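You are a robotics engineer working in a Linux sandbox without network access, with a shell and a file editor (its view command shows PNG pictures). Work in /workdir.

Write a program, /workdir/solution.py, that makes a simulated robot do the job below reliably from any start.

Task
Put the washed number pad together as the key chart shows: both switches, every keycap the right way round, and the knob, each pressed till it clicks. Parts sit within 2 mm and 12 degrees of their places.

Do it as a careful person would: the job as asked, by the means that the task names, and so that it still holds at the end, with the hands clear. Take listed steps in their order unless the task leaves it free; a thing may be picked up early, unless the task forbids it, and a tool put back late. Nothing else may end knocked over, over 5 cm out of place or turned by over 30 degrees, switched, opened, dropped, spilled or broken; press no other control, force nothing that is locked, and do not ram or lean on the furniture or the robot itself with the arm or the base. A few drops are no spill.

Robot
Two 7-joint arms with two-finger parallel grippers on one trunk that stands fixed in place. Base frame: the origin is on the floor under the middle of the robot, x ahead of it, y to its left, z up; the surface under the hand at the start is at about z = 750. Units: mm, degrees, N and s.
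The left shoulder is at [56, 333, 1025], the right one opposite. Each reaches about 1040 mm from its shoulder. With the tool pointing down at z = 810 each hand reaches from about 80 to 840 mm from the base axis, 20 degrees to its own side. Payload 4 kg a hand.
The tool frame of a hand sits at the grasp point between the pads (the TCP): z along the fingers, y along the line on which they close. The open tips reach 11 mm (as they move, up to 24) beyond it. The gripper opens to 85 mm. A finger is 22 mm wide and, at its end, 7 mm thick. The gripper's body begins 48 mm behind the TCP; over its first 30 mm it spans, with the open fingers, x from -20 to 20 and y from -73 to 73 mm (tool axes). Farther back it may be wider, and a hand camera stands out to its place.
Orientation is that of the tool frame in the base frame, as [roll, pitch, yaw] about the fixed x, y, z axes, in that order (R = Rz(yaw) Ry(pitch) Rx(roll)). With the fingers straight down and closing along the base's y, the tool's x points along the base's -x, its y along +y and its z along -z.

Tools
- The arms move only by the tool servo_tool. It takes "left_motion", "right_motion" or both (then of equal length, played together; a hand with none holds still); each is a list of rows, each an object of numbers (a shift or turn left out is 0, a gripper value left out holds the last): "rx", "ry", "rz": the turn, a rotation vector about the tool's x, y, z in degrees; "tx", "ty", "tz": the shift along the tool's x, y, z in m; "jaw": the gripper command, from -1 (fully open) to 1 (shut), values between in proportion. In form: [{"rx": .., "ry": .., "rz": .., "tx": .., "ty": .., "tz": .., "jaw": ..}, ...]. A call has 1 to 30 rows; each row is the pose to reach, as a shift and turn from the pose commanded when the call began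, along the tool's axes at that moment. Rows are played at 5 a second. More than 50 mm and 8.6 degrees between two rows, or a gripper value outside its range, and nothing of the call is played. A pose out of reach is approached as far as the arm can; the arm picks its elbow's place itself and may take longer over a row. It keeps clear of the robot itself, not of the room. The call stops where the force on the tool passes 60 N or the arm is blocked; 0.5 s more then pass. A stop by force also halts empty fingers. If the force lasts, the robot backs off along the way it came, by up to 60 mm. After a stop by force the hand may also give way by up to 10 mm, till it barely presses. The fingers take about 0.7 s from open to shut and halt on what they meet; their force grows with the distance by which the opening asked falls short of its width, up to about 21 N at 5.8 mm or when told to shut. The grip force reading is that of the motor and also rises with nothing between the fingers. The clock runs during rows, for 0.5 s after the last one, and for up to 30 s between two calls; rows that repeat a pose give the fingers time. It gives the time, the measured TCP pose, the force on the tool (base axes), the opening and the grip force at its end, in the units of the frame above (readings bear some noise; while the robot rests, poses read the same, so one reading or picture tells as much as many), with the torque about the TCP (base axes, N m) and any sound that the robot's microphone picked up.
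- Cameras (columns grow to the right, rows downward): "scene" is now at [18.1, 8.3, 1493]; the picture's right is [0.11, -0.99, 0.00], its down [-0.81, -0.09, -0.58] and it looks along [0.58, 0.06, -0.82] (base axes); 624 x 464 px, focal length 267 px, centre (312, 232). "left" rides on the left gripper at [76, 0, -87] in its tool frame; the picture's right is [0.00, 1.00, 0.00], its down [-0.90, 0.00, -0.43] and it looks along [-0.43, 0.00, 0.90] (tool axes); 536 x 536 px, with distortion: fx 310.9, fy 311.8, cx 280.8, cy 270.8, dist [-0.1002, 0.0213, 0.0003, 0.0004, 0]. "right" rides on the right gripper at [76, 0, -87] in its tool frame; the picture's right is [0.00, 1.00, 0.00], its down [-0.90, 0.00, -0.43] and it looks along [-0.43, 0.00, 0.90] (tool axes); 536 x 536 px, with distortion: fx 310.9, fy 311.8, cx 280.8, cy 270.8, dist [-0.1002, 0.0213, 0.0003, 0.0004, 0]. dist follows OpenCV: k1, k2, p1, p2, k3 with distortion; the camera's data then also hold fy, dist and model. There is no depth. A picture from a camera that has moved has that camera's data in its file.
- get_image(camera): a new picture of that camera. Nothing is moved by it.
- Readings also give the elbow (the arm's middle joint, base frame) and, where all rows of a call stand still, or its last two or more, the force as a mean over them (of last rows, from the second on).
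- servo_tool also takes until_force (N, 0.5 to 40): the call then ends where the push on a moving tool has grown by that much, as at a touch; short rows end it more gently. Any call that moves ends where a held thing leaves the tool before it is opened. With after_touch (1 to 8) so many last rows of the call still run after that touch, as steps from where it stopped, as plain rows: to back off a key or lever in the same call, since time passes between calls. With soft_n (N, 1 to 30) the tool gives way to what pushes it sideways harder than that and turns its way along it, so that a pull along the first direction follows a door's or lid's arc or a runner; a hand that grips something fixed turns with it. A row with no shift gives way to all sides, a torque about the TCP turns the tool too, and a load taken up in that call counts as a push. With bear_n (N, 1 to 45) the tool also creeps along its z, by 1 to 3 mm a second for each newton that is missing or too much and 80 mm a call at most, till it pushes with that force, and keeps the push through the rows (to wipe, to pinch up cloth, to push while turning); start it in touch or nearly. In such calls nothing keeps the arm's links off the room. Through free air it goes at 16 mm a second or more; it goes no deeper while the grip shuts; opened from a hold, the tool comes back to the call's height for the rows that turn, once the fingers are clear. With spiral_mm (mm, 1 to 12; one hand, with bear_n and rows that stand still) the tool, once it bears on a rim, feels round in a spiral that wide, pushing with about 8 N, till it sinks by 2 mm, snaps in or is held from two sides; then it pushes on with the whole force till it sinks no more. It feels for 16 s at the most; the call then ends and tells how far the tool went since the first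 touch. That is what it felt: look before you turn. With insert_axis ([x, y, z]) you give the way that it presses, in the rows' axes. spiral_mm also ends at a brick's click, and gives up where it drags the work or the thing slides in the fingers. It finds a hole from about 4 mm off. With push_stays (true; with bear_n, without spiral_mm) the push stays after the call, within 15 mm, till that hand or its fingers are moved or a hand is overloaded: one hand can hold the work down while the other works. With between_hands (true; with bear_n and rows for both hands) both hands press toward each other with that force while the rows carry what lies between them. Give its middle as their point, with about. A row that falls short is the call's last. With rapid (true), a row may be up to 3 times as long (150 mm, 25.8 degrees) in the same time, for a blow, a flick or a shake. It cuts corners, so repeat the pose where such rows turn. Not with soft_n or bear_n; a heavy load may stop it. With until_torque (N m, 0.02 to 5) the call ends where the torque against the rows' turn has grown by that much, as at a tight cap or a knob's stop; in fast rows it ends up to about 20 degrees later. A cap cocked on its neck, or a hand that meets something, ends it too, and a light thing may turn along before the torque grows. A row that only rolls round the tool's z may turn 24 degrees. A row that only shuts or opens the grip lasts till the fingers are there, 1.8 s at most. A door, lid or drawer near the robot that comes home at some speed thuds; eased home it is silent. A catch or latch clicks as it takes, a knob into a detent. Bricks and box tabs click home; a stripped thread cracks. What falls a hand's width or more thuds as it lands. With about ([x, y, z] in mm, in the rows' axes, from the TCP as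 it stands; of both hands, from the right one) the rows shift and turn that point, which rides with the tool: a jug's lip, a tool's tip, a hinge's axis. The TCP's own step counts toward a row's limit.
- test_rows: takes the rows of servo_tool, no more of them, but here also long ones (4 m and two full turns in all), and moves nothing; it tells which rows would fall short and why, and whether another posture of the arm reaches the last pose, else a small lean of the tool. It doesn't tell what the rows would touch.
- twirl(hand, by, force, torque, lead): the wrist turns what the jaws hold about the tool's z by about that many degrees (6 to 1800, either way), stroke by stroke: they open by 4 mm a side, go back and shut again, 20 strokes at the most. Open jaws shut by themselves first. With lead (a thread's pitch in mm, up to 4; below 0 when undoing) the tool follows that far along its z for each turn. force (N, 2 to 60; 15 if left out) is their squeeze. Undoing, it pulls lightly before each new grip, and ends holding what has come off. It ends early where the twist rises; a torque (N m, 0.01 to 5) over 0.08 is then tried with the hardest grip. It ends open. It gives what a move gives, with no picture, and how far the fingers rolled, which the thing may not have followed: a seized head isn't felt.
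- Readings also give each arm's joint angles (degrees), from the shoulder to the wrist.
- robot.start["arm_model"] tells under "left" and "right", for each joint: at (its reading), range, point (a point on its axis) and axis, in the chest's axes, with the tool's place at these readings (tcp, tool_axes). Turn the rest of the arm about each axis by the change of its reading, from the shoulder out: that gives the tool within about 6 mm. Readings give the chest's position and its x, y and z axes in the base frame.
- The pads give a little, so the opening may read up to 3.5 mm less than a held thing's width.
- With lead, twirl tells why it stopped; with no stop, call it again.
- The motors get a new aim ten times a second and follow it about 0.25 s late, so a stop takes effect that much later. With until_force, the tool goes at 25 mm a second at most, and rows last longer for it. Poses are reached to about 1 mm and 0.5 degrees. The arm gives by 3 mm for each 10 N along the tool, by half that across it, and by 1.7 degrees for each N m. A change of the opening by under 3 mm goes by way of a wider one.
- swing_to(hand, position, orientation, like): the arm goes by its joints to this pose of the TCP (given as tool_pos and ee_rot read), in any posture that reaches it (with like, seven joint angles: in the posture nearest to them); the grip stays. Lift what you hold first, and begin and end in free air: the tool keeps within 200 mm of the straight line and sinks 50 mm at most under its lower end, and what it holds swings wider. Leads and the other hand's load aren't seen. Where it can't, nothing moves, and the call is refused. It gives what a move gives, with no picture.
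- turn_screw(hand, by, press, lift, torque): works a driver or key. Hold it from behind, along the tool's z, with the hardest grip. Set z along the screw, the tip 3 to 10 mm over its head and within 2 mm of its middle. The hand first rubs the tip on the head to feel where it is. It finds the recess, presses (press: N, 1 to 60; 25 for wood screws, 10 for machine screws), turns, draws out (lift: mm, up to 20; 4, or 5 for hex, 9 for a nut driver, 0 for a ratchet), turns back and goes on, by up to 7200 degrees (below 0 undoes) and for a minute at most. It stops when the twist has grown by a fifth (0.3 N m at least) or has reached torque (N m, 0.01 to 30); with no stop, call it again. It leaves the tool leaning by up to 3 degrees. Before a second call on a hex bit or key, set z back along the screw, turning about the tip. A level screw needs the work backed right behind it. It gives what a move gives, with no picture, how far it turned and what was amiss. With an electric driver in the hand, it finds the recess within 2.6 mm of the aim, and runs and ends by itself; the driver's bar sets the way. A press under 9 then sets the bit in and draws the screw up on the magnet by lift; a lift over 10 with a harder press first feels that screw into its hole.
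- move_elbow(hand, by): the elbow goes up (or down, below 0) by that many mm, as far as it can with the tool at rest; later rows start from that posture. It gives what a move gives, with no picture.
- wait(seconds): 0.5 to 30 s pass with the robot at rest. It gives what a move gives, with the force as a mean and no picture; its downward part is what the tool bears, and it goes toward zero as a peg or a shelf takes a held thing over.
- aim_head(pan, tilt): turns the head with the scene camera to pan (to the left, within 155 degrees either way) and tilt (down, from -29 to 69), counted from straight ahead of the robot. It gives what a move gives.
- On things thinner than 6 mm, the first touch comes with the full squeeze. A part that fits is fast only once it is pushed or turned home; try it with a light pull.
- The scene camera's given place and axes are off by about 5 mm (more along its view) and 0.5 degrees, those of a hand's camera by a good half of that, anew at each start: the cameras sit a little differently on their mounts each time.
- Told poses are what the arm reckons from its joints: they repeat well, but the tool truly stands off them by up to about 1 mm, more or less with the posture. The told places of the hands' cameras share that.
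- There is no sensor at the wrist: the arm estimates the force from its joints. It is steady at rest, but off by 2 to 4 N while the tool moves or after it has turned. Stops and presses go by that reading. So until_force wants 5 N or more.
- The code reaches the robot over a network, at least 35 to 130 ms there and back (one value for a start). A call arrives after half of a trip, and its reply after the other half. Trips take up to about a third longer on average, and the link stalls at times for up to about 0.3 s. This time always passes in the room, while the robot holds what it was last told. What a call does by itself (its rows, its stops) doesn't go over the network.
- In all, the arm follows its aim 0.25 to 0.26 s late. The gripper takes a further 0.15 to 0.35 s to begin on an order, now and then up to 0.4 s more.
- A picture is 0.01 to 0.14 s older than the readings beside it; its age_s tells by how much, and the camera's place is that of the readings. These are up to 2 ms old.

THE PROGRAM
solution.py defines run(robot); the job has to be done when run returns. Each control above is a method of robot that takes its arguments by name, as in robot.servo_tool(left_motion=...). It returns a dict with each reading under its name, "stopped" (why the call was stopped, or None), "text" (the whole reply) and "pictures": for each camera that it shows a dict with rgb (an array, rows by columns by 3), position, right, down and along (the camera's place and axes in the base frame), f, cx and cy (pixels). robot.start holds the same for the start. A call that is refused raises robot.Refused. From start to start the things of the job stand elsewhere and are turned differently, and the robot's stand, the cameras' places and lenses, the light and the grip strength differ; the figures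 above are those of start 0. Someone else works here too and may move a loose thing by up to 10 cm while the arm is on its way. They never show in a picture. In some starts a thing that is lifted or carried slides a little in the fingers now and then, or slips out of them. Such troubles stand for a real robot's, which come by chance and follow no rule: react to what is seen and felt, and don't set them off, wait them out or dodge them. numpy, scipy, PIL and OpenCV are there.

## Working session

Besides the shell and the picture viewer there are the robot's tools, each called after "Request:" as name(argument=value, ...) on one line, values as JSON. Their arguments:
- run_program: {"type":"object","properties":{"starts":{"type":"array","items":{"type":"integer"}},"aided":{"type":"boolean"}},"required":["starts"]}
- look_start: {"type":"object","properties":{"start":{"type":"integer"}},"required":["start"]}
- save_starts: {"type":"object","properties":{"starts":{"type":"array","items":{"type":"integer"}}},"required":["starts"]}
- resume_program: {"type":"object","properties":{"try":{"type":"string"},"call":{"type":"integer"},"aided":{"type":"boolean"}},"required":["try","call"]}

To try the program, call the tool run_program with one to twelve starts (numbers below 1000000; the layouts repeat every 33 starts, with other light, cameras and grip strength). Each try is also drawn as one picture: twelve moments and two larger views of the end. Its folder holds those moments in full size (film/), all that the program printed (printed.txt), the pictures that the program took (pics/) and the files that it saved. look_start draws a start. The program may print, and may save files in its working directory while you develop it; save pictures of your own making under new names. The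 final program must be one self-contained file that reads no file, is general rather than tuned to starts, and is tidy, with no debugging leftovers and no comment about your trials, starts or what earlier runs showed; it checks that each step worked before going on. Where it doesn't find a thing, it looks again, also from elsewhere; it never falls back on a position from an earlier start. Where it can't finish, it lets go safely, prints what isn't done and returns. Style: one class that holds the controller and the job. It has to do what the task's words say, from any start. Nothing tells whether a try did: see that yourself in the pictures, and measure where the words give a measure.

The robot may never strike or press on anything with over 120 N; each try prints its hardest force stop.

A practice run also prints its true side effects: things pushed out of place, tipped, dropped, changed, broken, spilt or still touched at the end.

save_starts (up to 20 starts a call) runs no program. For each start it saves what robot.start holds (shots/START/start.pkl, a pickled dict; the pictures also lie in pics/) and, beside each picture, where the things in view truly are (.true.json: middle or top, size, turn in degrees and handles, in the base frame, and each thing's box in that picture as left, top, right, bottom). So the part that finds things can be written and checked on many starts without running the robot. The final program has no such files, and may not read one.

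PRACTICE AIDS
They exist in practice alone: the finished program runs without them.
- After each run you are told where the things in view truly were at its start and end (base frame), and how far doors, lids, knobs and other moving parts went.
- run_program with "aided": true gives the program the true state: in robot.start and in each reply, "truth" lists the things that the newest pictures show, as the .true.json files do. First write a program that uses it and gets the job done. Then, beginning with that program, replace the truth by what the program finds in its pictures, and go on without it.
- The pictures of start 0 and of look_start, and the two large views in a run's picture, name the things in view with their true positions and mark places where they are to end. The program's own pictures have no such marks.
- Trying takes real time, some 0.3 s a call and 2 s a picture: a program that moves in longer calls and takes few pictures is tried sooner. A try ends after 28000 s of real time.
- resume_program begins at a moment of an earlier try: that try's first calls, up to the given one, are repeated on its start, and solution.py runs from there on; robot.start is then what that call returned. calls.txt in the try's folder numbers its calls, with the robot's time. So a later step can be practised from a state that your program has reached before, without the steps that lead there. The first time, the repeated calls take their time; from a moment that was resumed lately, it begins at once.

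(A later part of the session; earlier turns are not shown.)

```bash
cd /workdir && ls && wc -l src/*.py && cat build.sh && cat src/p1*.py
```

```text
build.sh
dev
pics
runs
shots
solution.py
src
src_bak1
src_bak2
start0
v
  240 src/p1_geom.py
  128 src/p2_fit.py
  315 src/p3_see.py
   69 src/p4_arm.py
  825 src/p5_job.py
    4 src/p9_run.py
 1581 total
#!/bin/bash
cd /workdir; cat src/p[0-9]*.py dev/wrap.py $1 > solution.py; python3 -m pyflakes solution.py 2>/dev/null | grep -v redefinition; python3 -c "import solution"
"""Puts the number pad together: two switches, seventeen keycaps, one knob.

Lengths are in mm, angles in degrees, and poses are 4 x 4 matrices in the base frame.
"""
from collections import Counter
from functools import lru_cache
from itertools import product
from types import SimpleNamespace

import cv2
import numpy as np
from scipy.ndimage import map_coordinates, maximum_filter1d
from scipy.optimize import minimize
from scipy.spatial.transform import Rotation

TABLE = 750.3           # height of the table
PLATE = 15.8            # height of the pad's plate over the table
PAD_SIZE = (92.0, 136.0)
PITCH = 19.05
CHART_SIZE = (240.0, 260.0)
CHART_SLOPE = 60.0

# The key chart: column and row of each key, counted from the back left.
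CHART = {"Num": (0, 0), "/": (1, 0), "*": (2, 0), "-": (3, 0),
         "7": (0, 1), "8": (1, 1), "9": (2, 1), "+": (3, 1.5),
         "4": (0, 2), "5": (1, 2), "6": (2, 2),
         "1": (0, 3), "2": (1, 3), "3": (2, 3), "Enter": (3, 3.5),
         "0": (0.5, 4), ".": (2, 4)}
PALE_KEYS = set("0123456789.")
# Places on the plate, in the pad's frame: x to its right, y to its back.
SITES = {key: ((col - 1.5) * PITCH, 25.4 - row * PITCH) for key, (col, row) in CHART.items()}
SITES["knob"] = (26.5, 52.1)

# The legends as pen strokes: pen width, then the strokes' points in tenths of a mm.
LEGENDS = {
    "0": (1.2, "0,52 -17,43 -22,14 -16,-14 0,-21 15,-13 21,14 17,42 0,52"),
    "1": (1.2, "-19,41 3,51 3,-20|-20,-20 24,-21"),
    "2": (1.2, "-21,38 -10,50 10,50 20,39 16,22 -14,-4 -23,-19 23,-20"),
    "3": (1.2, "-22,40 -9,51 11,49 20,37 8,18 -5,16|4,18 18,4 21,-7 10,-18 -11,-19 -24,-8"),
    "4": (1.2, "13,-22 14,52 4,49 -29,-3 27,-3"),
    "5": (1.2, "19,52 -18,52 -20,18 2,24 17,19 23,0 14,-16 -6,-20 -22,-9"),
    "6": (1.2, "18,43 9,50 -5,51 -19,41 -23,15 -17,-12 -6,-20 9,-19 19,-9 20,12 9,21 -4,20 -20,14"),
    "7": (1.2, "-24,51 23,50 -1,9 -9,-21"),
    "8": (1.2, "-6,17 -19,29 -18,45 0,52 18,45 19,30 7,17 -8,18 -22,3 -19,-15 0,-22 19,-15 22,3 7,18"),
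    "9": (1.2, "-19,-12 -10,-19 5,-19 17,-9 21,15 16,42 6,50 -10,50 -21,40 -21,19 -10,10 3,11 19,18"),
    ".": (1.4, "0,3 -5,1 -7,-4 -5,-10 0,-12 5,-10 7,-4 5,1 0,3 0,-4"),
    "/": (1.4, "7,53 -7,-22"),
    "-": (1.4, "-23,17 23,17|-23,12 23,12"),
    "+": (1.6, "-30,21 30,21|0,51 0,-9"),
    "*": (1.3, "0,51 0,30|-17,38 0,31 17,38|-12,17 0,33 12,17"),
    "Num": (0.7, "-57,-4 -56,32 -31,-5 -30,30|-16,22 -16,-2 4,-2 3,22|19,-4 18,20 54,20 54,-4|36,18 36,-4"),
    "Enter": (0.8, "-36,25 -57,26 -56,-2 -37,-3|-55,11 -40,11|-23,-4 -24,17 -6,17 -6,-3|7,25 9,-5"
                   "|35,-4 24,-1 20,16 34,18 37,9 22,5|50,-3 48,17 57,17"),
}


# ---------------------------------------------------------------- poses

def pose(shift=(0, 0, 0), turn=(0, 0, 0)):
    """A pose from a shift and a rotation vector."""
    m = np.eye(4)
    m[:3, :3] = cv2.Rodrigues(np.radians(np.asarray(turn, float)))[0]
    m[:3, 3] = shift
    return m


def flat(x, y, z, yaw=0.0):
    return pose((x, y, z), (0, 0, yaw))


def inv(m):
    out = np.eye(4)
    out[:3, :3] = m[:3, :3].T
    out[:3, 3] = -m[:3, :3].T @ m[:3, 3]
    return out


def apply(m, points):
    return np.asarray(points, float) @ m[:3, :3].T + m[:3, 3]


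def turn_of(m):
    return Rotation.from_matrix(m[:3, :3]).as_rotvec(degrees=True)


def yaw_of(m):
    return float(np.degrees(np.arctan2(m[1, 0] - m[0, 1], m[0, 0] + m[1, 1])))


def lean_of(m):
    return float(np.degrees(np.arccos(np.clip(m[2, 2], -1, 1))))


def wrap(angle, period=360.0):
    return (angle + period / 2) % period - period / 2


def raised(m, dz):
    return pose((0, 0, dz)) @ m


def apart(a, b):
    """Level distance between two poses."""
    return float(np.hypot(*(a[:2, 3] - b[:2, 3])))


def alike(a, b, distance, angle):
    return np.linalg.norm((a - b)[:3, 3]) < distance and np.linalg.norm(turn_of(inv(a) @ b)) < angle


DOWN = np.diag([-1.0, 1.0, -1.0, 1.0])     # fingers down, hand camera toward -x


def hand_pose(x, y, z, yaw=0.0, tilt=0.0):
    """Fingers down; yaw is the way the hand camera faces, and tilt leans the fingers that way."""
    return flat(x, y, z, yaw) @ DOWN @ pose(turn=(0, -tilt, 0))


# ---------------------------------------------------------------- shapes
# A solid is a list of faces, (corners, shade), in the order of painting. Faces of one shade
# have one colour, which is taken from the picture. A model is a list of solids.

def rect(w, d, z, x=0.0, y=0.0):
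    return np.array([[x - w / 2, y - d / 2, z], [x + w / 2, y - d / 2, z],
                     [x + w / 2, y + d / 2, z], [x - w / 2, y + d / 2, z]])


def ring(r, z, n=24, x=0.0, y=0.0):
    a = (np.arange(n) + 0.5) * 2 * np.pi / n
    return np.stack([x + r * np.cos(a), y + r * np.sin(a), np.full(n, z)], 1)


def walls(low, high, shade, shades=4):
    n = len(low)
    return [(np.array([low[i], low[(i + 1) % n], high[(i + 1) % n], high[i]]), f"{shade}{i * shades // n}")
            for i in range(n)]


def subdivided(corners, step=12.0):
    """Long edges need points in between, as the lens bends them."""
    return np.vstack([np.linspace(a, b, int(np.linalg.norm(b - a) // step) + 1, endpoint=False)
                      for a, b in zip(corners, np.roll(corners, -1, 0))])


def placed(solid, m):
    return [(apply(m, corners), shade) for corners, shade in solid]


def size_of(kind):
    if kind == "switch":
        return 15.2, 15.2, 15.1
    if kind == "knob":
        return 19.2, 19.2, 15.5
    return 18.1 + PITCH * (kind == "0"), 18.1 + PITCH * (kind in ("+", "Enter")), 10.2


@lru_cache(maxsize=None)
def legend(key, z):
    width, strokes = LEGENDS[key]
    ink = np.zeros((321, 321), np.uint8)
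    for stroke in strokes.split("|"):
        points = np.array([p.split(",") for p in stroke.split()], np.int32)
        cv2.polylines(ink, [points * 2 + 160], False, 1, int(width * 20) - 2)
    outlines, nesting = cv2.findContours(ink, cv2.RETR_CCOMP, cv2.CHAIN_APPROX_NONE)
    faces = [(rect(9.7, 1.15, z, 0, -5.2), "ink")]
    for outline, (_, _, _, parent) in sorted(zip(outlines, nesting[0]), key=lambda o: o[1][3]):
        outline = cv2.approxPolyDP(outline, 1.5, True)
        if cv2.contourArea(outline, True) < 0:
            outline = outline[::-1]
        faces.append((np.c_[(outline[:, 0] - 160) / 20, np.full(len(outline), z)], "ink" if parent < 0 else "top"))
    return faces


@lru_cache(maxsize=None)
def solid_of(kind, sunk=False):
    """A part, with its origin in the middle of its underside."""
    w, d, h = size_of(kind)
    if kind == "knob":
        rim, top = ring(w / 2, h - 0.8), ring(w / 2 - 1, h)
        faces = [(ring(w / 2, 0)[::-1], "under"), (ring(3.3, 0)[::-1], "socket")]
        return faces + walls(ring(w / 2, 0), rim, "side", 6) + walls(rim, top, "rim", 6) + [(top, "top")]
    if kind == "switch":
        sole, foot = rect(11.2, 11.2, 0), rect(13.8, 13.8, 2.6)
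        roof, slider = rect(11.6, 11.6, 10.3), rect(7.3, 6.1, 11.6)
        faces = [] if sunk else [(sole[::-1], "under"), *walls(sole, foot, "chamfer"),
                                 *walls(foot, rect(13.8, 13.8, 5), "foot"), (rect(w, d, 5)[::-1], "flange")]
        faces += walls(rect(w, d, 5), rect(w, d, 5.8), "housing") + [(rect(w, d, 5.8), "roof")]
        faces += walls(rect(14.5, 14.5, 5.8), roof, "housing") + [(roof, "roof")]
        faces += walls(rect(7.3, 6.1, 10.3), slider, "stem", 1) + [(slider, "slider")]
        arms = ((4.2, 1.5), (1.5, 4.2))
        for arm in arms:
            faces += walls(rect(*arm, 11.6), rect(*arm, h), "stem", 1)
        return faces + [(rect(*arm, h), "slider") for arm in arms]
    top = rect(w - 2.8, d - 2.8, h)
    faces = [(rect(w, d, 0)[::-1], "under"), (rect(4.3, 4.3, 0)[::-1], "socket")]
    return faces + walls(rect(w, d, 0), top, "side") + [(top, "top")] + legend(kind, h)


def corners_of(kind, place):
    return apply(place, np.vstack([corners for corners, _ in solid_of(kind)]))


def resting(kind, attitude):
    """The pose of a part in this attitude, with its middle over the origin and its lowest corner level with it."""
    middle = apply(attitude, (0, 0, size_of(kind)[2] / 2))
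    return flat(*-middle[:2], -corners_of(kind, attitude)[:, 2].min()) @ attitude


@lru_cache(maxsize=None)
def case_solid():
    """The pad's case, with its origin in the middle of the plate."""
    w, d = PAD_SIZE[0] - 0.6, PAD_SIZE[1] - 0.8
    edge, top = rect(w, d, -1), rect(w - 2, d - 2, 0)
    faces = walls(rect(w, d, -PLATE), edge, "case", 2) + walls(edge, top, "bevel", 1) + [(top, "plate")]
    faces = [(subdivided(corners), shade) for corners, shade in faces]
    faces += [(rect(13.9, 13.9, 0, *SITES[key]), "hole" + key) for key in CHART]
    faces += [(ring(1.2, 0, 12, x, 44), "lamp") for x in (-36, -29, -22)]
    return faces + [(rect(43, 10, 0, -18, 54.5), "skip")]


@lru_cache(maxsize=None)
def shaft_solid():
    nut, tip = ring(5.5, 1, 6), ring(2.95, 10, 16)
    faces = walls(ring(5.5, 0, 6), nut, "nut", 1) + [(nut, "nut")] + walls(ring(2.95, 1, 16), tip, "shaft", 2)
    return placed(faces + [(tip, "shaft")], flat(*SITES["knob"], 0))


@lru_cache(maxsize=None)
def chart_solid():
    """The key chart on its stand, with its origin in the middle of its lower edge."""
    w, h = CHART_SIZE
    faces = [(rect(w, h, 0, 0, h / 2), "paper"), (rect(141, 217, 0, -36, 120), "panel"),
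             (rect(87, 118, 0, -51, 84), "digits"), (ring(15, 0, 12, 4, 200), "paper")]
    return placed(faces, pose(turn=(CHART_SLOPE, 0, 0)))


def tip_of(opening):
    """How far the fingertips reach beyond the TCP."""
    return np.sqrt(57.15 ** 2 - (opening / 2 - 5.8) ** 2) - 32.75
```

```bash
cd /workdir && cat src/p2*.py
```

```text
# ---------------------------------------------------------------- fitting models to pictures

def lens_of(picture):
    return (picture["f"], picture.get("fy", picture["f"]), picture["cx"], picture["cy"],
            *picture.get("dist", np.zeros(5))[:4], *picture["rgb"].shape[:2])


def camera_of(picture):
    m = np.eye(4)
    u, _, v = np.linalg.svd(np.array([picture["right"], picture["down"], picture["along"]]).T)
    m[:3, :3], m[:3, 3] = u @ v, picture["position"]
    return m


def pixels(lens, points):
    """Where points, given in the camera's frame, show in its picture."""
    fx, fy, cx, cy, k1, k2, p1, p2 = lens[:8]
    depth = np.maximum(points[..., 2], 1.0)
    x, y = np.clip(points[..., 0] / depth, -3, 3), np.clip(points[..., 1] / depth, -3, 3)
    r = x * x + y * y
    k = 1 + k1 * r + k2 * r * r
    return np.stack([(x * k + 2 * p1 * x * y + p2 * (r + 2 * x * x)) * fx + cx,
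                     (y * k + 2 * p2 * x * y + p1 * (r + 2 * y * y)) * fy + cy], -1)


@lru_cache(maxsize=None)
def rays(lens):
    fx, fy, cx, cy, *dist, rows, cols = lens
    grid = np.dstack(np.meshgrid(np.arange(cols), np.arange(rows))).astype(float).reshape(-1, 1, 2)
    matrix = np.array([[fx, 0, cx], [0, fy, cy], [0, 0, 1]])
    plane = cv2.undistortPointsIter(grid, matrix, np.array(dist), None, None, (3, 20, 1e-9))
    return np.dstack([plane.reshape(rows, cols, 2), np.ones((rows, cols))]).astype(np.float32)


def sample(view, points, image=None):
    """The picture's values at a grid of points in the base frame."""
    at = pixels(view.lens, apply(inv(view.camera), points)).astype(np.float32)
    return cv2.remap(view.rgb if image is None else image, at[..., 0], at[..., 1], cv2.INTER_LINEAR)


def render(lens, model, seen, tile, fine):
    """Paints a model at the pose `seen` in the camera's frame.

    Gives the window of the picture, each shade's share of its pixels, and the shades' names.
    """
    eye = inv(seen)[:2, 3]
    order = model[:1] + sorted(model[1:], key=lambda s: -np.hypot(*(s[-1][0].mean(0)[:2] - eye)))
    faces = [face for solid in order for face in solid]
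    at = pixels(lens, apply(seen, np.vstack([corners for corners, _ in faces])))
    full = np.array(lens[:7:-1])
    low, high = np.clip(at.min(0) - 5, 0, full - 1).astype(int), np.clip(at.max(0) + 6, 0, full).astype(int)
    w, h = np.clip(-((low - high) // tile), 1, full // tile) * tile
    low = np.clip((low + high - (w, h)) // 2, 0, full - (w, h))
    at = np.round(((at - low + 0.5) * fine - 0.5) * 16).astype(np.int32)
    canvas, shades, first = np.zeros((h * fine, w * fine), np.uint8), {"ground": 0, "skip": 1}, 0
    for corners, shade in faces:
        outline = at[first:first + len(corners)]
        first += len(corners)
        if cv2.contourArea(outline, True) < 0:
            cv2.fillPoly(canvas, [outline], shades.setdefault(shade, len(shades)), cv2.LINE_8, 4)
    n = len(shades)
    bins = np.arange(h * w, dtype=np.int32).reshape(h, 1, w, 1) * n + canvas.reshape(h, fine, w, fine)
    share = np.bincount(bins.ravel(), minlength=h * w * n).reshape(h, w, n).astype(np.float32) / fine ** 2
    return np.s_[low[1]:low[1] + h, low[0]:low[0] + w], share, list(shades)


def tiled(image, tile):
    h, w = image.shape[:2]
    return image.reshape(h // tile, tile, w // tile, tile, -1).swapaxes(1, 2).reshape(h * w // tile ** 2, tile ** 2, -1)


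def coloured(share, colours, tile):
    h, w = share.shape[:2]
    return (tiled(share, tile) @ colours).reshape(h // tile, w // tile, tile, tile, 3).swapaxes(1, 2).reshape(h, w, 3)


def colours_of(share, image, weight, tile, even=0.5):
    """The colour of each shade, overall and tile by tile, so that shadows do no harm.

    even: how firmly the shades other than the ground keep to their overall colours.
    """
    a = tiled(share, tile)
    weighted = (a * tiled(weight, tile)).swapaxes(1, 2)
    normal, moment, eye = weighted @ a, weighted @ tiled(image, tile), np.eye(a.shape[2])
    overall = np.linalg.solve(normal.sum(0) + 0.1 * eye, moment.sum(0) + 0.1 * image.mean((0, 1)))
    pull = np.diag([0.5] + [even] * (len(eye) - 1))
    return overall, np.linalg.solve(normal + pull, moment + pull @ overall).astype(np.float32)


def fit(view, model, guess, slack, blurs=(2, 1.5, 1, 0, 0, 0), tile=16, fine=6, level=8.0, even=0.5):
    """Moves a model till it looks like the picture.

    slack: how far the guess may be off, along and about its own axes. level: the height in the
    model at which most of its edges are. Gives the pose, the shades' colours, the share of the
    model that is in view, and the misfit: the share of the picture's edges left unexplained.
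    """
    step, prior = np.zeros(6), 1 / np.square(np.maximum(slack, 1e-3))
    for blur in blurs:
        seen = inv(view.camera) @ guess @ pose(step[:3], step[3:])
        window, share, shades = render(view.lens, model, seen, tile, fine)
        image = cv2.GaussianBlur(view.rgb[window], (0, 0), blur) if blur else view.rgb[window]
        share = cv2.GaussianBlur(share, (0, 0), np.hypot(blur, 0.8))
        free = view.free[window] * np.clip(1 - 10 * share[..., 1], 0, 1)
        error = image - coloured(share, colours_of(share, image, free, tile, even)[1], tile)
        weight = free / (1 + cv2.GaussianBlur((error ** 2).mean(2) * free, (0, 0), 1.5) / 18 ** 2)
        overall, colours = colours_of(share, image, weight, tile, even)
        error = image - coloured(share, colours, tile)
        ray, eye = rays(view.lens)[window], inv(seen)[:3, 3]
        way = ray @ seen[:3, :3]
        middle = apply(seen, (0, 0, level))[2]
        depth = np.clip((level - eye[2]) / np.minimum(way[..., 2:], -0.01), middle - 60, middle + 60)
        if seen[2, 2] > -0.4:
            depth[:] = middle
        point, slope = eye + way * depth, 0
        for axis in (0, 1):
            flow = (seen[axis, :3] - ray[..., axis:axis + 1] * seen[2, :3]) * view.lens[axis] / np.maximum(depth, 20)
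            flow = np.dstack([flow, np.radians(np.cross(point, flow))]).astype(np.float32)
            slope = slope - coloured(np.gradient(share, axis=1 - axis), colours, tile)[..., None] * flow[:, :, None]
        weighted = (slope * weight[..., None, None]).reshape(-1, 6).T.astype(float) / 30 ** 2
        step += np.linalg.solve(weighted @ slope.reshape(-1, 6) + np.diag(prior), weighted @ error.ravel() - prior * step)
    body = 1 - share[..., 0]
    near = cv2.dilate(body, np.ones((5, 5))) * free
    plain = image - coloured(share[..., :1] * 0 + 1, colours_of(share[..., :1] * 0 + 1, image, near, tile)[1], tile)
    misfit = ((error ** 2).sum(2) * near).sum() / (((plain ** 2).sum(2) * near).sum() + 1e-6) if near.sum() > 20 else 1.0
    return SimpleNamespace(pose=guess @ pose(step[:3], step[3:]), misfit=float(misfit), colours=dict(zip(shades, overall)),
                           shown=float((body * view.free[window]).sum() / (body.sum() + 1e-6)))
```

```bash
cd /workdir && cat src/p3*.py src/p4*.py
```

```text
# ---------------------------------------------------------------- finding things in pictures

NOMINAL_MOUNT = pose((76.5, 0, -87), (0, -25.5, 0)) @ flat(0, 0, 0, 90)
# The outline of an open finger as the hand camera sees it, in the tool's frame.
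FINGER_EDGES = np.array([[(-11, 42.86, -24), (-11, 42.86, 5)], [(-6, 42.72, 11), (7, 42.72, 11)],
                         [(9.7, 43.5, 9.25), (9.7, 49, 9.25)], [(11, 49.08, 7), (11, 49.08, 2)],
                         [(-11.2, 46, -25.8), (-11.2, 43.5, -25.8)]])
CLOTH, PAPER, DARK = (230, 85, 35), (150, 140, 130), (50, 50, 55)


def mount_of(pictures):
    """Where a hand camera truly sits on its tool, and how plainly the open fingers showed it."""
    lens = lens_of(pictures[0])
    grey = np.max([cv2.cvtColor(p["rgb"], cv2.COLOR_RGB2GRAY) for p in pictures], 0).astype(np.float32)
    grey = np.minimum(grey / np.median(grey[:300]), 1)
    lines = np.linspace(FINGER_EDGES[:, 0], FINGER_EDGES[:, 1], 10, axis=1)
    lines = np.stack([lines, (lines * (1, -1, 1))[:, ::-1]], 1)

    def dullness(shift, image, blur):
        at = pixels(lens, apply(inv(NOMINAL_MOUNT), lines[:5 if blur < 3 else 3] - shift))
        along = np.gradient(at, axis=2)
        across = along[..., ::-1] * (blur, -blur) / np.linalg.norm(along, axis=3, keepdims=True)
        inner, outer = (map_coordinates(image, side.reshape(-1, 2).T[::-1], order=1)
                        for side in (at - across, at + across))
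        return (inner - outer).mean()

    shift = np.zeros(3)
    for blur in (9, 4, 2, 0.8):
        options = {"initial_simplex": shift + np.eye(4, 3) * blur / 3, "xatol": 0.01}
        found = minimize(dullness, shift, (cv2.GaussianBlur(grey, (0, 0), blur), blur), "Nelder-Mead", options=options)
        shift = found.x
    return pose(shift) @ NOMINAL_MOUNT, -found.fun


def view_of(picture, tool=None, mount=None, opening=0.0):
    """A picture with its camera's true place, and with the hand's own fingers masked."""
    lens, free = lens_of(picture), np.ones(picture["rgb"].shape[:2], np.float32)
    if tool is not None:
        w, tip = opening / 2, tip_of(opening)
        finger = [(x, w + y, tip + z) for x in (-12, 12) for y, z in ((-1, 0), (9, 0), (-1, -60), (48, -42))]
        body = [(x, y, -52) for x in (-20, 20) for y in (0, 75)]
        for points in (finger, body):
            for side in (1, -1):
                at = pixels(lens, apply(inv(mount), np.array(points) * (1, side, 1)))
                cv2.fillConvexPoly(free, cv2.convexHull(np.vstack([at, at + (0, 300)]).astype(np.int32)), 0)
    camera = camera_of(picture) if tool is None else tool @ mount
    return SimpleNamespace(rgb=picture["rgb"].astype(np.float32), lens=lens, camera=camera, free=free)


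def outline(view, things):
    """The pixels that these things cover, each given by its corners."""
    inside = np.zeros(view.free.shape, np.uint8)
    for corners in things:
        at = pixels(view.lens, apply(inv(view.camera), corners))
        cv2.fillConvexPoly(inside, cv2.convexHull(np.round(at).astype(np.int32)), 1)
    return inside


def grid(xs, ys, z=0.0):
    x, y = np.meshgrid(xs, ys)
    return np.stack([x, y, np.full(x.shape, z)], -1)


def patch(middle, reach, step):
    steps = np.arange(-round(reach / step), round(reach / step) + 1) * step
    return grid(steps, steps) + middle


def peaks(score, least, size):
    """Rows and columns of the local maxima, the highest first."""
    at = np.argwhere((score > least) & (score >= cv2.dilate(score, np.ones((size, size)))))
    return sorted(map(tuple, at), key=lambda i: -score[i])


def likeliest(view, points, colours, z, yaws):
    """The level poses at which the picture is most like these coloured points."""
    places = grid(np.arange(300, 1000, 10), np.arange(-700, 700, 10), z)
    image = cv2.GaussianBlur(view.rgb, (0, 0), 1.5)
    colours = colours - colours.mean(0)
    scores = []
    for yaw in yaws:
        seen = sample(view, places.reshape(-1, 1, 3) + apply(flat(0, 0, 0, yaw), points), image)
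        seen -= seen.mean(1, keepdims=True)
        spread = np.sqrt(((seen ** 2).mean((1, 2)) + 100) * (colours ** 2).mean())
        scores.append(((seen * colours).mean((1, 2)) / spread).reshape(places.shape[:2]))
    best = np.argmax(scores, 0)
    return [(flat(*places[i], yaws[best[i]]), scores[best[i]][i]) for i in peaks(np.max(scores, 0), 0.5, 15)[:4]]


def find_chart(view):
    points = grid(np.arange(-114, 120, 19), np.arange(18, 260, 19)).reshape(-1, 3)
    x, y = points[:, :2].T
    panel = (abs(x + 36) < 70) & (abs(y - 120) < 108) & ~((abs(x + 51) < 40) & (abs(y - 84) < 59))
    points, colours = apply(pose(turn=(CHART_SLOPE, 0, 0)), points), np.where(panel[:, None], DARK, PAPER)
    before = grid(np.arange(-114, 120, 19), [-15])[0]
    found = likeliest(view, np.vstack([points, before]), np.vstack([colours, [CLOTH] * len(before)]),
                      TABLE, range(-135, -44, 15))
    if found and found[0][1] > 0.65:
        return fit(view, [chart_solid()], found[0][0], (15, 15, 0, 0, 0, 10), (3, 3, 2, 2, 1, 1, 0), 32, 2, 100).pose
    return None


def find_pads(view):
    """Poses where the pad may be, the likeliest first."""
    inside = grid(np.linspace(-36, 36, 5), np.linspace(-58, 58, 7)).reshape(-1, 3)
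    around = subdivided(rect(PAD_SIZE[0] + 28, PAD_SIZE[1] + 28, -PLATE / 2), 20)
    colours = np.array([(85, 80, 90)] * len(inside) + [CLOTH] * len(around))
    found = likeliest(view, np.vstack([inside, around]), colours, TABLE + PLATE, range(-170, 0, 10))
    return [place for place, _ in found]


def oddness(view, points, shadow=0.8):
    """How much a grid of points 1 mm apart stands out from the cloth, and where that can be told.

    shadow: down to this share of the cloth's brightness, a point is taken for cloth.
    """
    image = np.clip(sample(view, points), 0, 255).astype(np.uint8)
    shown = sample(view, points, view.free) > 0.99
    red, _, blue = np.moveaxis(image.astype(np.float32), 2, 0)
    cloth = (shown & (red > 50) & (red > np.where(red > 240, 1.2, 1.6) * blue)).astype(np.float32)
    filling = cv2.blur(image * cloth[..., None], (71, 71)) + 1e-3 * np.array(CLOTH)
    filling /= cv2.blur(cloth, (71, 71))[..., None] + 1e-3
    ground = cv2.medianBlur(np.where(cloth[..., None] > 0, image, filling).astype(np.uint8), 51).astype(np.float32)
    darker = 0.8 * (1 - red / (shadow * ground[..., 0] + 1))
    paler = (blue + 10) / (red + 10) - np.maximum((ground[..., 2] + 10) / (ground[..., 0] + 10), 0.5)
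    return np.minimum(np.maximum(darker, 0) + np.maximum(paler, 0), 0.4) * shown, shown


def disc(width):
    return cv2.getStructuringElement(cv2.MORPH_ELLIPSE, (width, width))


def on_a_line(odd, row, col):
    """Whether what stands out here runs on to both sides, as a cable or an edge does."""
    around = cv2.warpPolar(odd, (36, 72), (int(col), int(row)), 36, cv2.INTER_LINEAR + cv2.WARP_FILL_OUTLIERS)
    ways = 5 * np.flatnonzero(maximum_filter1d(around, 5, 0, mode="wrap")[:, 6:].min(1) > 0.3)
    return len(ways) > 0 and abs(wrap(ways - ways[:, None])).max() > 135


def spots(odd, shown):
    """Rows and columns of the patches that are about as large as a part."""
    filled = cv2.morphologyEx(cv2.GaussianBlur(odd, (0, 0), 1), cv2.MORPH_CLOSE, disc(9))
    thick = cv2.morphologyEx(filled, cv2.MORPH_OPEN, disc(11))
    small = thick - cv2.dilate(cv2.morphologyEx(thick, cv2.MORPH_OPEN, disc(37)), disc(17))
    score = cv2.GaussianBlur(np.maximum(small, 0), (0, 0), 7)
    whole = cv2.erode(shown.astype(np.uint8), disc(31))
    return [i for i in peaks(score, 0.05, 17) if whole[i] and not on_a_line(odd, *i)]


SPOT = np.hypot(*np.mgrid[-14:15, -14:15]) < 14.3     # the middle of a keycap, in half mm
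SHADING = np.linalg.qr(np.array([np.prod((np.argwhere(SPOT) - 14.0) ** powers, 1) for powers in
                                 ((0, 0), (1, 0), (0, 1), (2, 0), (1, 1), (0, 2))]).T)[0].astype(np.float32)
LEGEND_YAWS = range(0, 360, 10)


def centred(rows, noise=0.0):
    """Takes smooth shading out of rows of SPOT's pixels, and scales them to length one."""
    rows = rows - rows @ SHADING @ SHADING.T
    return rows / np.sqrt((rows ** 2).sum(1, keepdims=True) + rows.shape[1] * noise ** 2 + 1e-9)


@lru_cache(maxsize=None)
def legend_prints(key, blur):
    """A legend at every yaw, as it looks through a blur given in tenths of a mm."""
    prints = []
    for yaw in LEGEND_YAWS:
        ink = np.zeros((145, 145), np.float32)
        for corners, shade in placed(legend(key, 0), flat(7.2, 7.2, 0, yaw)):
            cv2.fillPoly(ink, [np.round(corners[:, :2] * 10).astype(np.int32)], float(shade == "ink"))
        prints.append(cv2.GaussianBlur(ink, (0, 0), blur)[2::5, 2::5][SPOT])
    return centred(np.array(prints))


def read_legend(view, face, keys, reach=8):
    """Tries legends near the origin of the plane `face`: (likeness, key, the cap's pose), best first."""
    image = sample(view, apply(face, patch((0, 0, 0), reach + 7, 0.5)))[..., :2].mean(2)
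    blur = max(3, round(np.linalg.norm((view.camera - face)[:3, 3]) / view.lens[0] * 8))
    light, dark = (cv2.morphologyEx(cv2.GaussianBlur(image, (0, 0), 0.7), way, disc(2 * blur + 1))
                   for way in (cv2.MORPH_CLOSE, cv2.MORPH_OPEN))
    inks = [np.lib.stride_tricks.sliding_window_view(ink, SPOT.shape)[:, :, SPOT]
            for ink in (image - dark, -100 * image / (light + 10))]
    inks, found = [centred(ink.reshape(-1, SPOT.sum()), 2.5) for ink in inks], []
    for key in keys:
        likeness = (inks[key in PALE_KEYS] @ legend_prints(key, blur).T).reshape(4 * reach + 1, 4 * reach + 1, -1)
        y, x, turn = np.unravel_index(likeness.argmax(), likeness.shape)
        found.append((float(likeness.max()), key,
                      face @ flat(x / 2 - reach, y / 2 - reach, -size_of(key)[2], LEGEND_YAWS[turn])))
    return sorted(found, key=lambda f: -f[0])


def shows_cap(view, key, place):
    """Whether this keycap is at this pose."""
    found = read_legend(view, place @ flat(0, 0, size_of(key)[2]), CHART, 3)
    likeness, _, seen = next(f for f in found if f[1] == key)
    NOTE('legend', key, likeness, found[0][1], six(inv(place) @ seen)[[0, 1, 5]])
    return likeness > max(0.6, found[0][0] - 0.02) and alike(seen, place, 1.9, 12)


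def fit_part(view, kind, guess, slack=(4, 4, 0, 0, 0, 15), blurs=(2, 1.5, 1, 0, 0)):
    part = fit(view, [solid_of(kind)], guess, slack, blurs)
    part.kind = kind
    return part


def nearest_switch(view, guesses, reach):
    """Of these poses, shifted by up to `reach`, the one where a dark housing with a red slider shows best."""
    found = []
    for guess in guesses:
        seen = inv(view.camera) @ guess
        (rows, cols), share, shades = render(view.lens, [solid_of("switch")], seen, 2, 2)
        red = share @ np.float32([{"ground": 200, "slider": 170, "stem": 90}.get(shade, 45) for shade in shades])
        n = round(reach * view.lens[0] / seen[2, 3])
        image = np.pad(view.rgb[..., 0], n, "edge")[rows.start:rows.stop + 2 * n, cols.start:cols.stop + 2 * n]
        _, likeness, _, at = cv2.minMaxLoc(cv2.matchTemplate(image, red, cv2.TM_CCOEFF_NORMED))
        axes = pixels(view.lens, apply(seen, np.eye(3) * (1, 1, 0) + (0, 0, 8)))
        found.append((likeness, guess @ flat(*np.linalg.solve((axes[:2] - axes[2]).T, np.subtract(at, n)), 0)))
    return max(found, key=lambda f: f[0])[1]


def along_sight(view, point, height):
    """The place on the table under where the line of sight to a point is this high."""
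    way = view.camera[:3, 3] - point
    return flat(*(point + way * (TABLE + height - point[2]) / way[2])[:2], TABLE)


def upright_part(view, point):
    """The part that stands upright on the table near this point, or None."""
    caps = []
    for likeness, key, guess in read_legend(view, raised(along_sight(view, point, 6), size_of("1")[2]), CHART, 11)[:6]:
        if likeness > 0.65 and (not caps or likeness > caps[0].likeness - 0.1):
            cap = fit_part(view, key, guess)
            top, ink, cap.likeness = cap.colours["top"], cap.colours["ink"], likeness
            if top[2] > 0.6 * top[0] and abs(top[0] - ink[0]) > 0.2 * top[0]:
                caps.append(cap)
    cap = min(caps, key=lambda c: c.misfit - c.likeness, default=None)
    if cap and cap.misfit < (0.5 if cap.likeness > 0.85 else 0.3):
        return cap
    blurs = np.array([2, 2, 1.2, 1.2, 0.8]) * view.lens[0] / np.linalg.norm(view.camera[:3, 3] - point)
    knob = fit(view, [solid_of("knob")], along_sight(view, point, 13), (4, 4, 0, 0, 0, 0), blurs, tile=64, fine=3)
    knob = fit_part(view, "knob", knob.pose, (4, 4, 0, 0, 0, 0))
    if knob.misfit < 0.28 and knob.colours["top"][2] > 0.8 * knob.colours["top"][0]:
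        return knob
    switch = nearest_switch(view, [flat(*point[:2], TABLE, yaw) for yaw in range(0, 90, 10)], 7)
    switch = min((fit_part(view, "switch", switch @ flat(0, 0, 0, yaw), blurs=(1, 1, 0, 0)) for yaw in (0, 90)),
                 key=lambda s: s.misfit)
    red = {shade: colour[0] - colour[2] for shade, colour in switch.colours.items()}
    return switch if switch.misfit < 0.5 and red["roof"] < min(red["ground"], red["slider"]) - 25 else None


def foreignness(view, kind, place):
    """By how much the hue inside a part's outline is farther from the cloth's than the hue round it."""
    inside, free = outline(view, [corners_of(kind, place)]), view.free > 0
    around = cv2.dilate(inside, disc(25)) > cv2.dilate(inside, disc(9))
    grey = np.minimum((view.rgb[..., 2] + 15) / (view.rgb[..., 0] + 15), 1)
    return np.quantile(np.r_[grey[(inside > 0) & free], 0], 0.8) - np.quantile(np.r_[grey[around & free], 1], 0.7)


def lying_part(views, point, kind, expected):
    """The way, upright or toppled, in which a part of this kind best explains what lies near a point."""
    def fitted(rest, place, view, blurs):
        solid = placed(solid_of(kind), rest)
        if kind == "switch" and (inv(place @ rest) @ view.camera)[2, 3] < 5:
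            solid = solid[::-1]
        if kind == "knob" and abs(rest[2, 2]) < 0.5:
            solid = [(corners, shade + str(i) * ("side" in shade)) for i, (corners, shade) in enumerate(solid)]
        found = fit(view, [solid], place, (4, 4, 0, 0, 0, 15), blurs, tile=12, fine=4, even=100)
        dark, light = (max([colour[0] for shade, colour in found.colours.items() if shade.startswith(name)], default=0)
                       for name in (("housing", "foot") if kind == "switch" else ("socket", "under")))
        if dark > 0 and light > 0:
            found.misfit += 0.2 * np.clip(dark / light - 0.85, -0.3, 0.3)
        return found

    points, ways = patch((*point[:2], TABLE + 7), 60, 1), []
    odd = sum(oddness(view, points, 0.3)[0] for view in views) ** 2 + 1e-6
    for _ in range(6):
        near = np.linalg.norm(points - point, axis=2) < 0.65 * max(size_of(kind)) + 4
        point = np.average(points[near], 0, odd[near])
    for lean in {"switch": (0, 68, 90, 112, 135), "knob": (0, 90, 180)}.get(kind, (0, 98, 180)):
        for spin, yaw in product((0, 90, 180, 270) if lean == 98 else [0], range(0, 360, 30)):
            rest = resting(kind, pose(turn=(lean, 0, 0)) @ flat(0, 0, 0, spin))
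            fits = [fitted(rest, flat(*point[:2], TABLE, yaw), views[0], (3, 2, 1.5, 1))]
            for view in views[::-1]:
                fits.append(fitted(rest, fits[-1].pose, view, (1, 0)))
            ways.append(SimpleNamespace(kind=kind, pose=fits[-1].pose @ rest, distance=np.inf,
                                        misfit=np.mean([f.misfit for f in fits[1:]])))
    return min(ways, key=lambda part: part.misfit - 0.03 * part.pose[:3, 2] @ expected[:3, 2])


def strangeness(view, model, place):
    """For each pixel, the share of its surroundings that neither the pad's model nor light and shade explain."""
    def spread(values, reach):
        return cv2.GaussianBlur(values, (0, 0), reach * view.lens[0] / seen[2, 3])

    seen = inv(view.camera) @ place
    window, share, shades = render(view.lens, model, seen, 24, 3)
    image, share = cv2.GaussianBlur(view.rgb[window], (0, 0), 0.7), cv2.GaussianBlur(share, (0, 0), 1.2)
    tops = share @ np.float32([shade.endswith(("top", "ink")) for shade in shades])
    floor = share @ np.float32([shade.startswith(("plate", "hole", "skip", "housing", "roof", "stem", "slider"))
                                for shade in shades])
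    level = trust = view.free[window] * (tops + floor > 0.9)
    expected = np.maximum(share @ colours_of(share, image, view.free[window], 24)[0], 1).astype(np.float32)
    gain = np.log((image.mean(2) + 1) / expected.mean(2))
    for _ in range(3):
        light = spread(gain * trust, 20) / (spread(trust, 20) + 1e-3)
        trust = level / (1 + ((gain - light) / 0.15) ** 2)
    shadow = np.minimum(20 * spread(tops, 9), 1.5) * (tops < 0.5)
    light = np.exp(np.clip(gain, light - shadow, light))[..., None]
    brightest, darkest = (light * way(expected, disc(3)) + 20 for way in (cv2.dilate, cv2.erode))
    off = np.log(np.maximum((image + 20) / brightest, darkest / (image + 20)).max(2))
    off = np.clip((off - 0.18 - 0.3 * share[..., 1]) / 0.2, 0, 1)
    out = np.zeros(view.free.shape, np.float32)
    out[window] = spread(off * level, 7) / (spread(level, 7) + 0.2)
    return out


# ---------------------------------------------------------------- what an arm can do

HANDS = {"left": 1, "right": -1}
SHOULDER = np.array([60.0, 330.0, 1025.0])
UPPER_ARM, FOREARM, WRIST = 421.0, 314.0, 309.5
FINGERTIP = 24.3        # how far nearly shut fingers reach beyond the TCP
TILTS = (0, 8, -8, 15, -15, 22, -22, 30, -30, -37, -44)
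DETOURS = ((0, 0, 0), (-60, 0, 0), (-60, 60, 0), (-140, 0, 0), (-140, 60, 60), (-240, 0, 0), (-80, 0, 240), (0, 0, 280))
# The hand above its fingers as balls: x, y, z in the tool's frame, and radius.
HAND_BALLS = np.array([(0, 40, -58, 24), (0, -40, -58, 24), (0, 0, -100, 40), (80, 0, -100, 20), (-45, 0, -115, 18),
                       (56, 30, -152, 20), (56, -30, -152, 20), (0, 0, -150, 42), (0, 0, -200, 45),
                       (0, 0, -255, 50), (0, 0, -310, 62)], float)


def posture(hand, tool):
    """With the elbow up: the wrist's roll from its stop, and the margin left to the arm's limits."""
    span = apply(tool, (0, 0, -WRIST)) - SHOULDER * (1, HANDS[hand], 1)
    length = np.linalg.norm(span)
    out = span / length
    up = np.array([0, 0, 1]) - out[2] * out
    along = np.clip((FOREARM ** 2 - UPPER_ARM ** 2 + length ** 2) / (2 * length * FOREARM), -1, 1)
    to_elbow = np.sqrt(1 - along ** 2) * up / np.linalg.norm(up) - along * out
    elbow_out = (span + FOREARM * to_elbow)[:2] @ span[:2] / np.linalg.norm(span[:2])
    to_elbow = to_elbow @ tool[:3, :3]
    roll = np.degrees(np.arctan2(HANDS[hand] * to_elbow[1], to_elbow[0])) % 360
    bend = np.degrees(np.arccos(-to_elbow[2]))
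    return roll, min(718 - length, elbow_out - 30, roll - 10, 335 - roll, bend - 18, 112 - bend)


def between(hand, start, goal, shares):
    """Tool poses on the straight way, turning the way that the wrist allows."""
    def parts(tool):
        upright = tool @ DOWN
        yaw = yaw_of(upright)
        return np.r_[tool[:3, 3], turn_of(upright @ flat(0, 0, 0, -yaw)), yaw]

    a, b = parts(start), parts(goal)
    rolled = HANDS[hand] * (posture(hand, goal)[0] - posture(hand, start)[0])
    b[6] = a[6] + rolled + wrap(b[6] - a[6] - rolled)
    return [pose(p[:3], p[3:6]) @ flat(0, 0, 0, p[6]) @ DOWN for p in a + np.outer(shares, b - a)]


def fingers_at(place, yaw, tilt, inset):
    """The tool's pose with its lowest fingertip corner level with `place`.

    Leaning fingers are moved by up to `inset`, so that this corner comes nearer to the place.
    """
    shift = np.clip(tilt / 12, -1, 1) * inset
    rise = (11 - abs(shift)) * abs(np.sin(np.radians(tilt)))
    return hand_pose(*(place + (0, 0, rise)), yaw, tilt) @ pose((-shift, 0, -FINGERTIP))


def lowest_tip(tool):
    return apply(tool, rect(22, 0, FINGERTIP))[:, 2].min()


def gap_to(points, place, size):
    """Level distances from points to a rectangle."""
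    beyond = abs(apply(inv(place), points)[..., :2]) - np.array(size[:2]) / 2
    return np.linalg.norm(np.maximum(beyond, 0), axis=-1) + np.minimum(beyond.max(-1), 0)


def room_for(tool, shut, opening, boxes):
    """The level gap that is left between the fingers, as they move between two openings, and the boxes."""
    across = np.linspace(shut / 2, opening / 2 + 7, 8)
    fingers = apply(tool, [grid(np.linspace(-11, 11, 7), np.r_[across, -across], FINGERTIP - z) for z in (0, 12, 24)])
    return min(gap_to(fingers[fingers[..., 2] < top[2, 3] + 0.5], top, size).min(initial=np.inf) for top, size in boxes)
```

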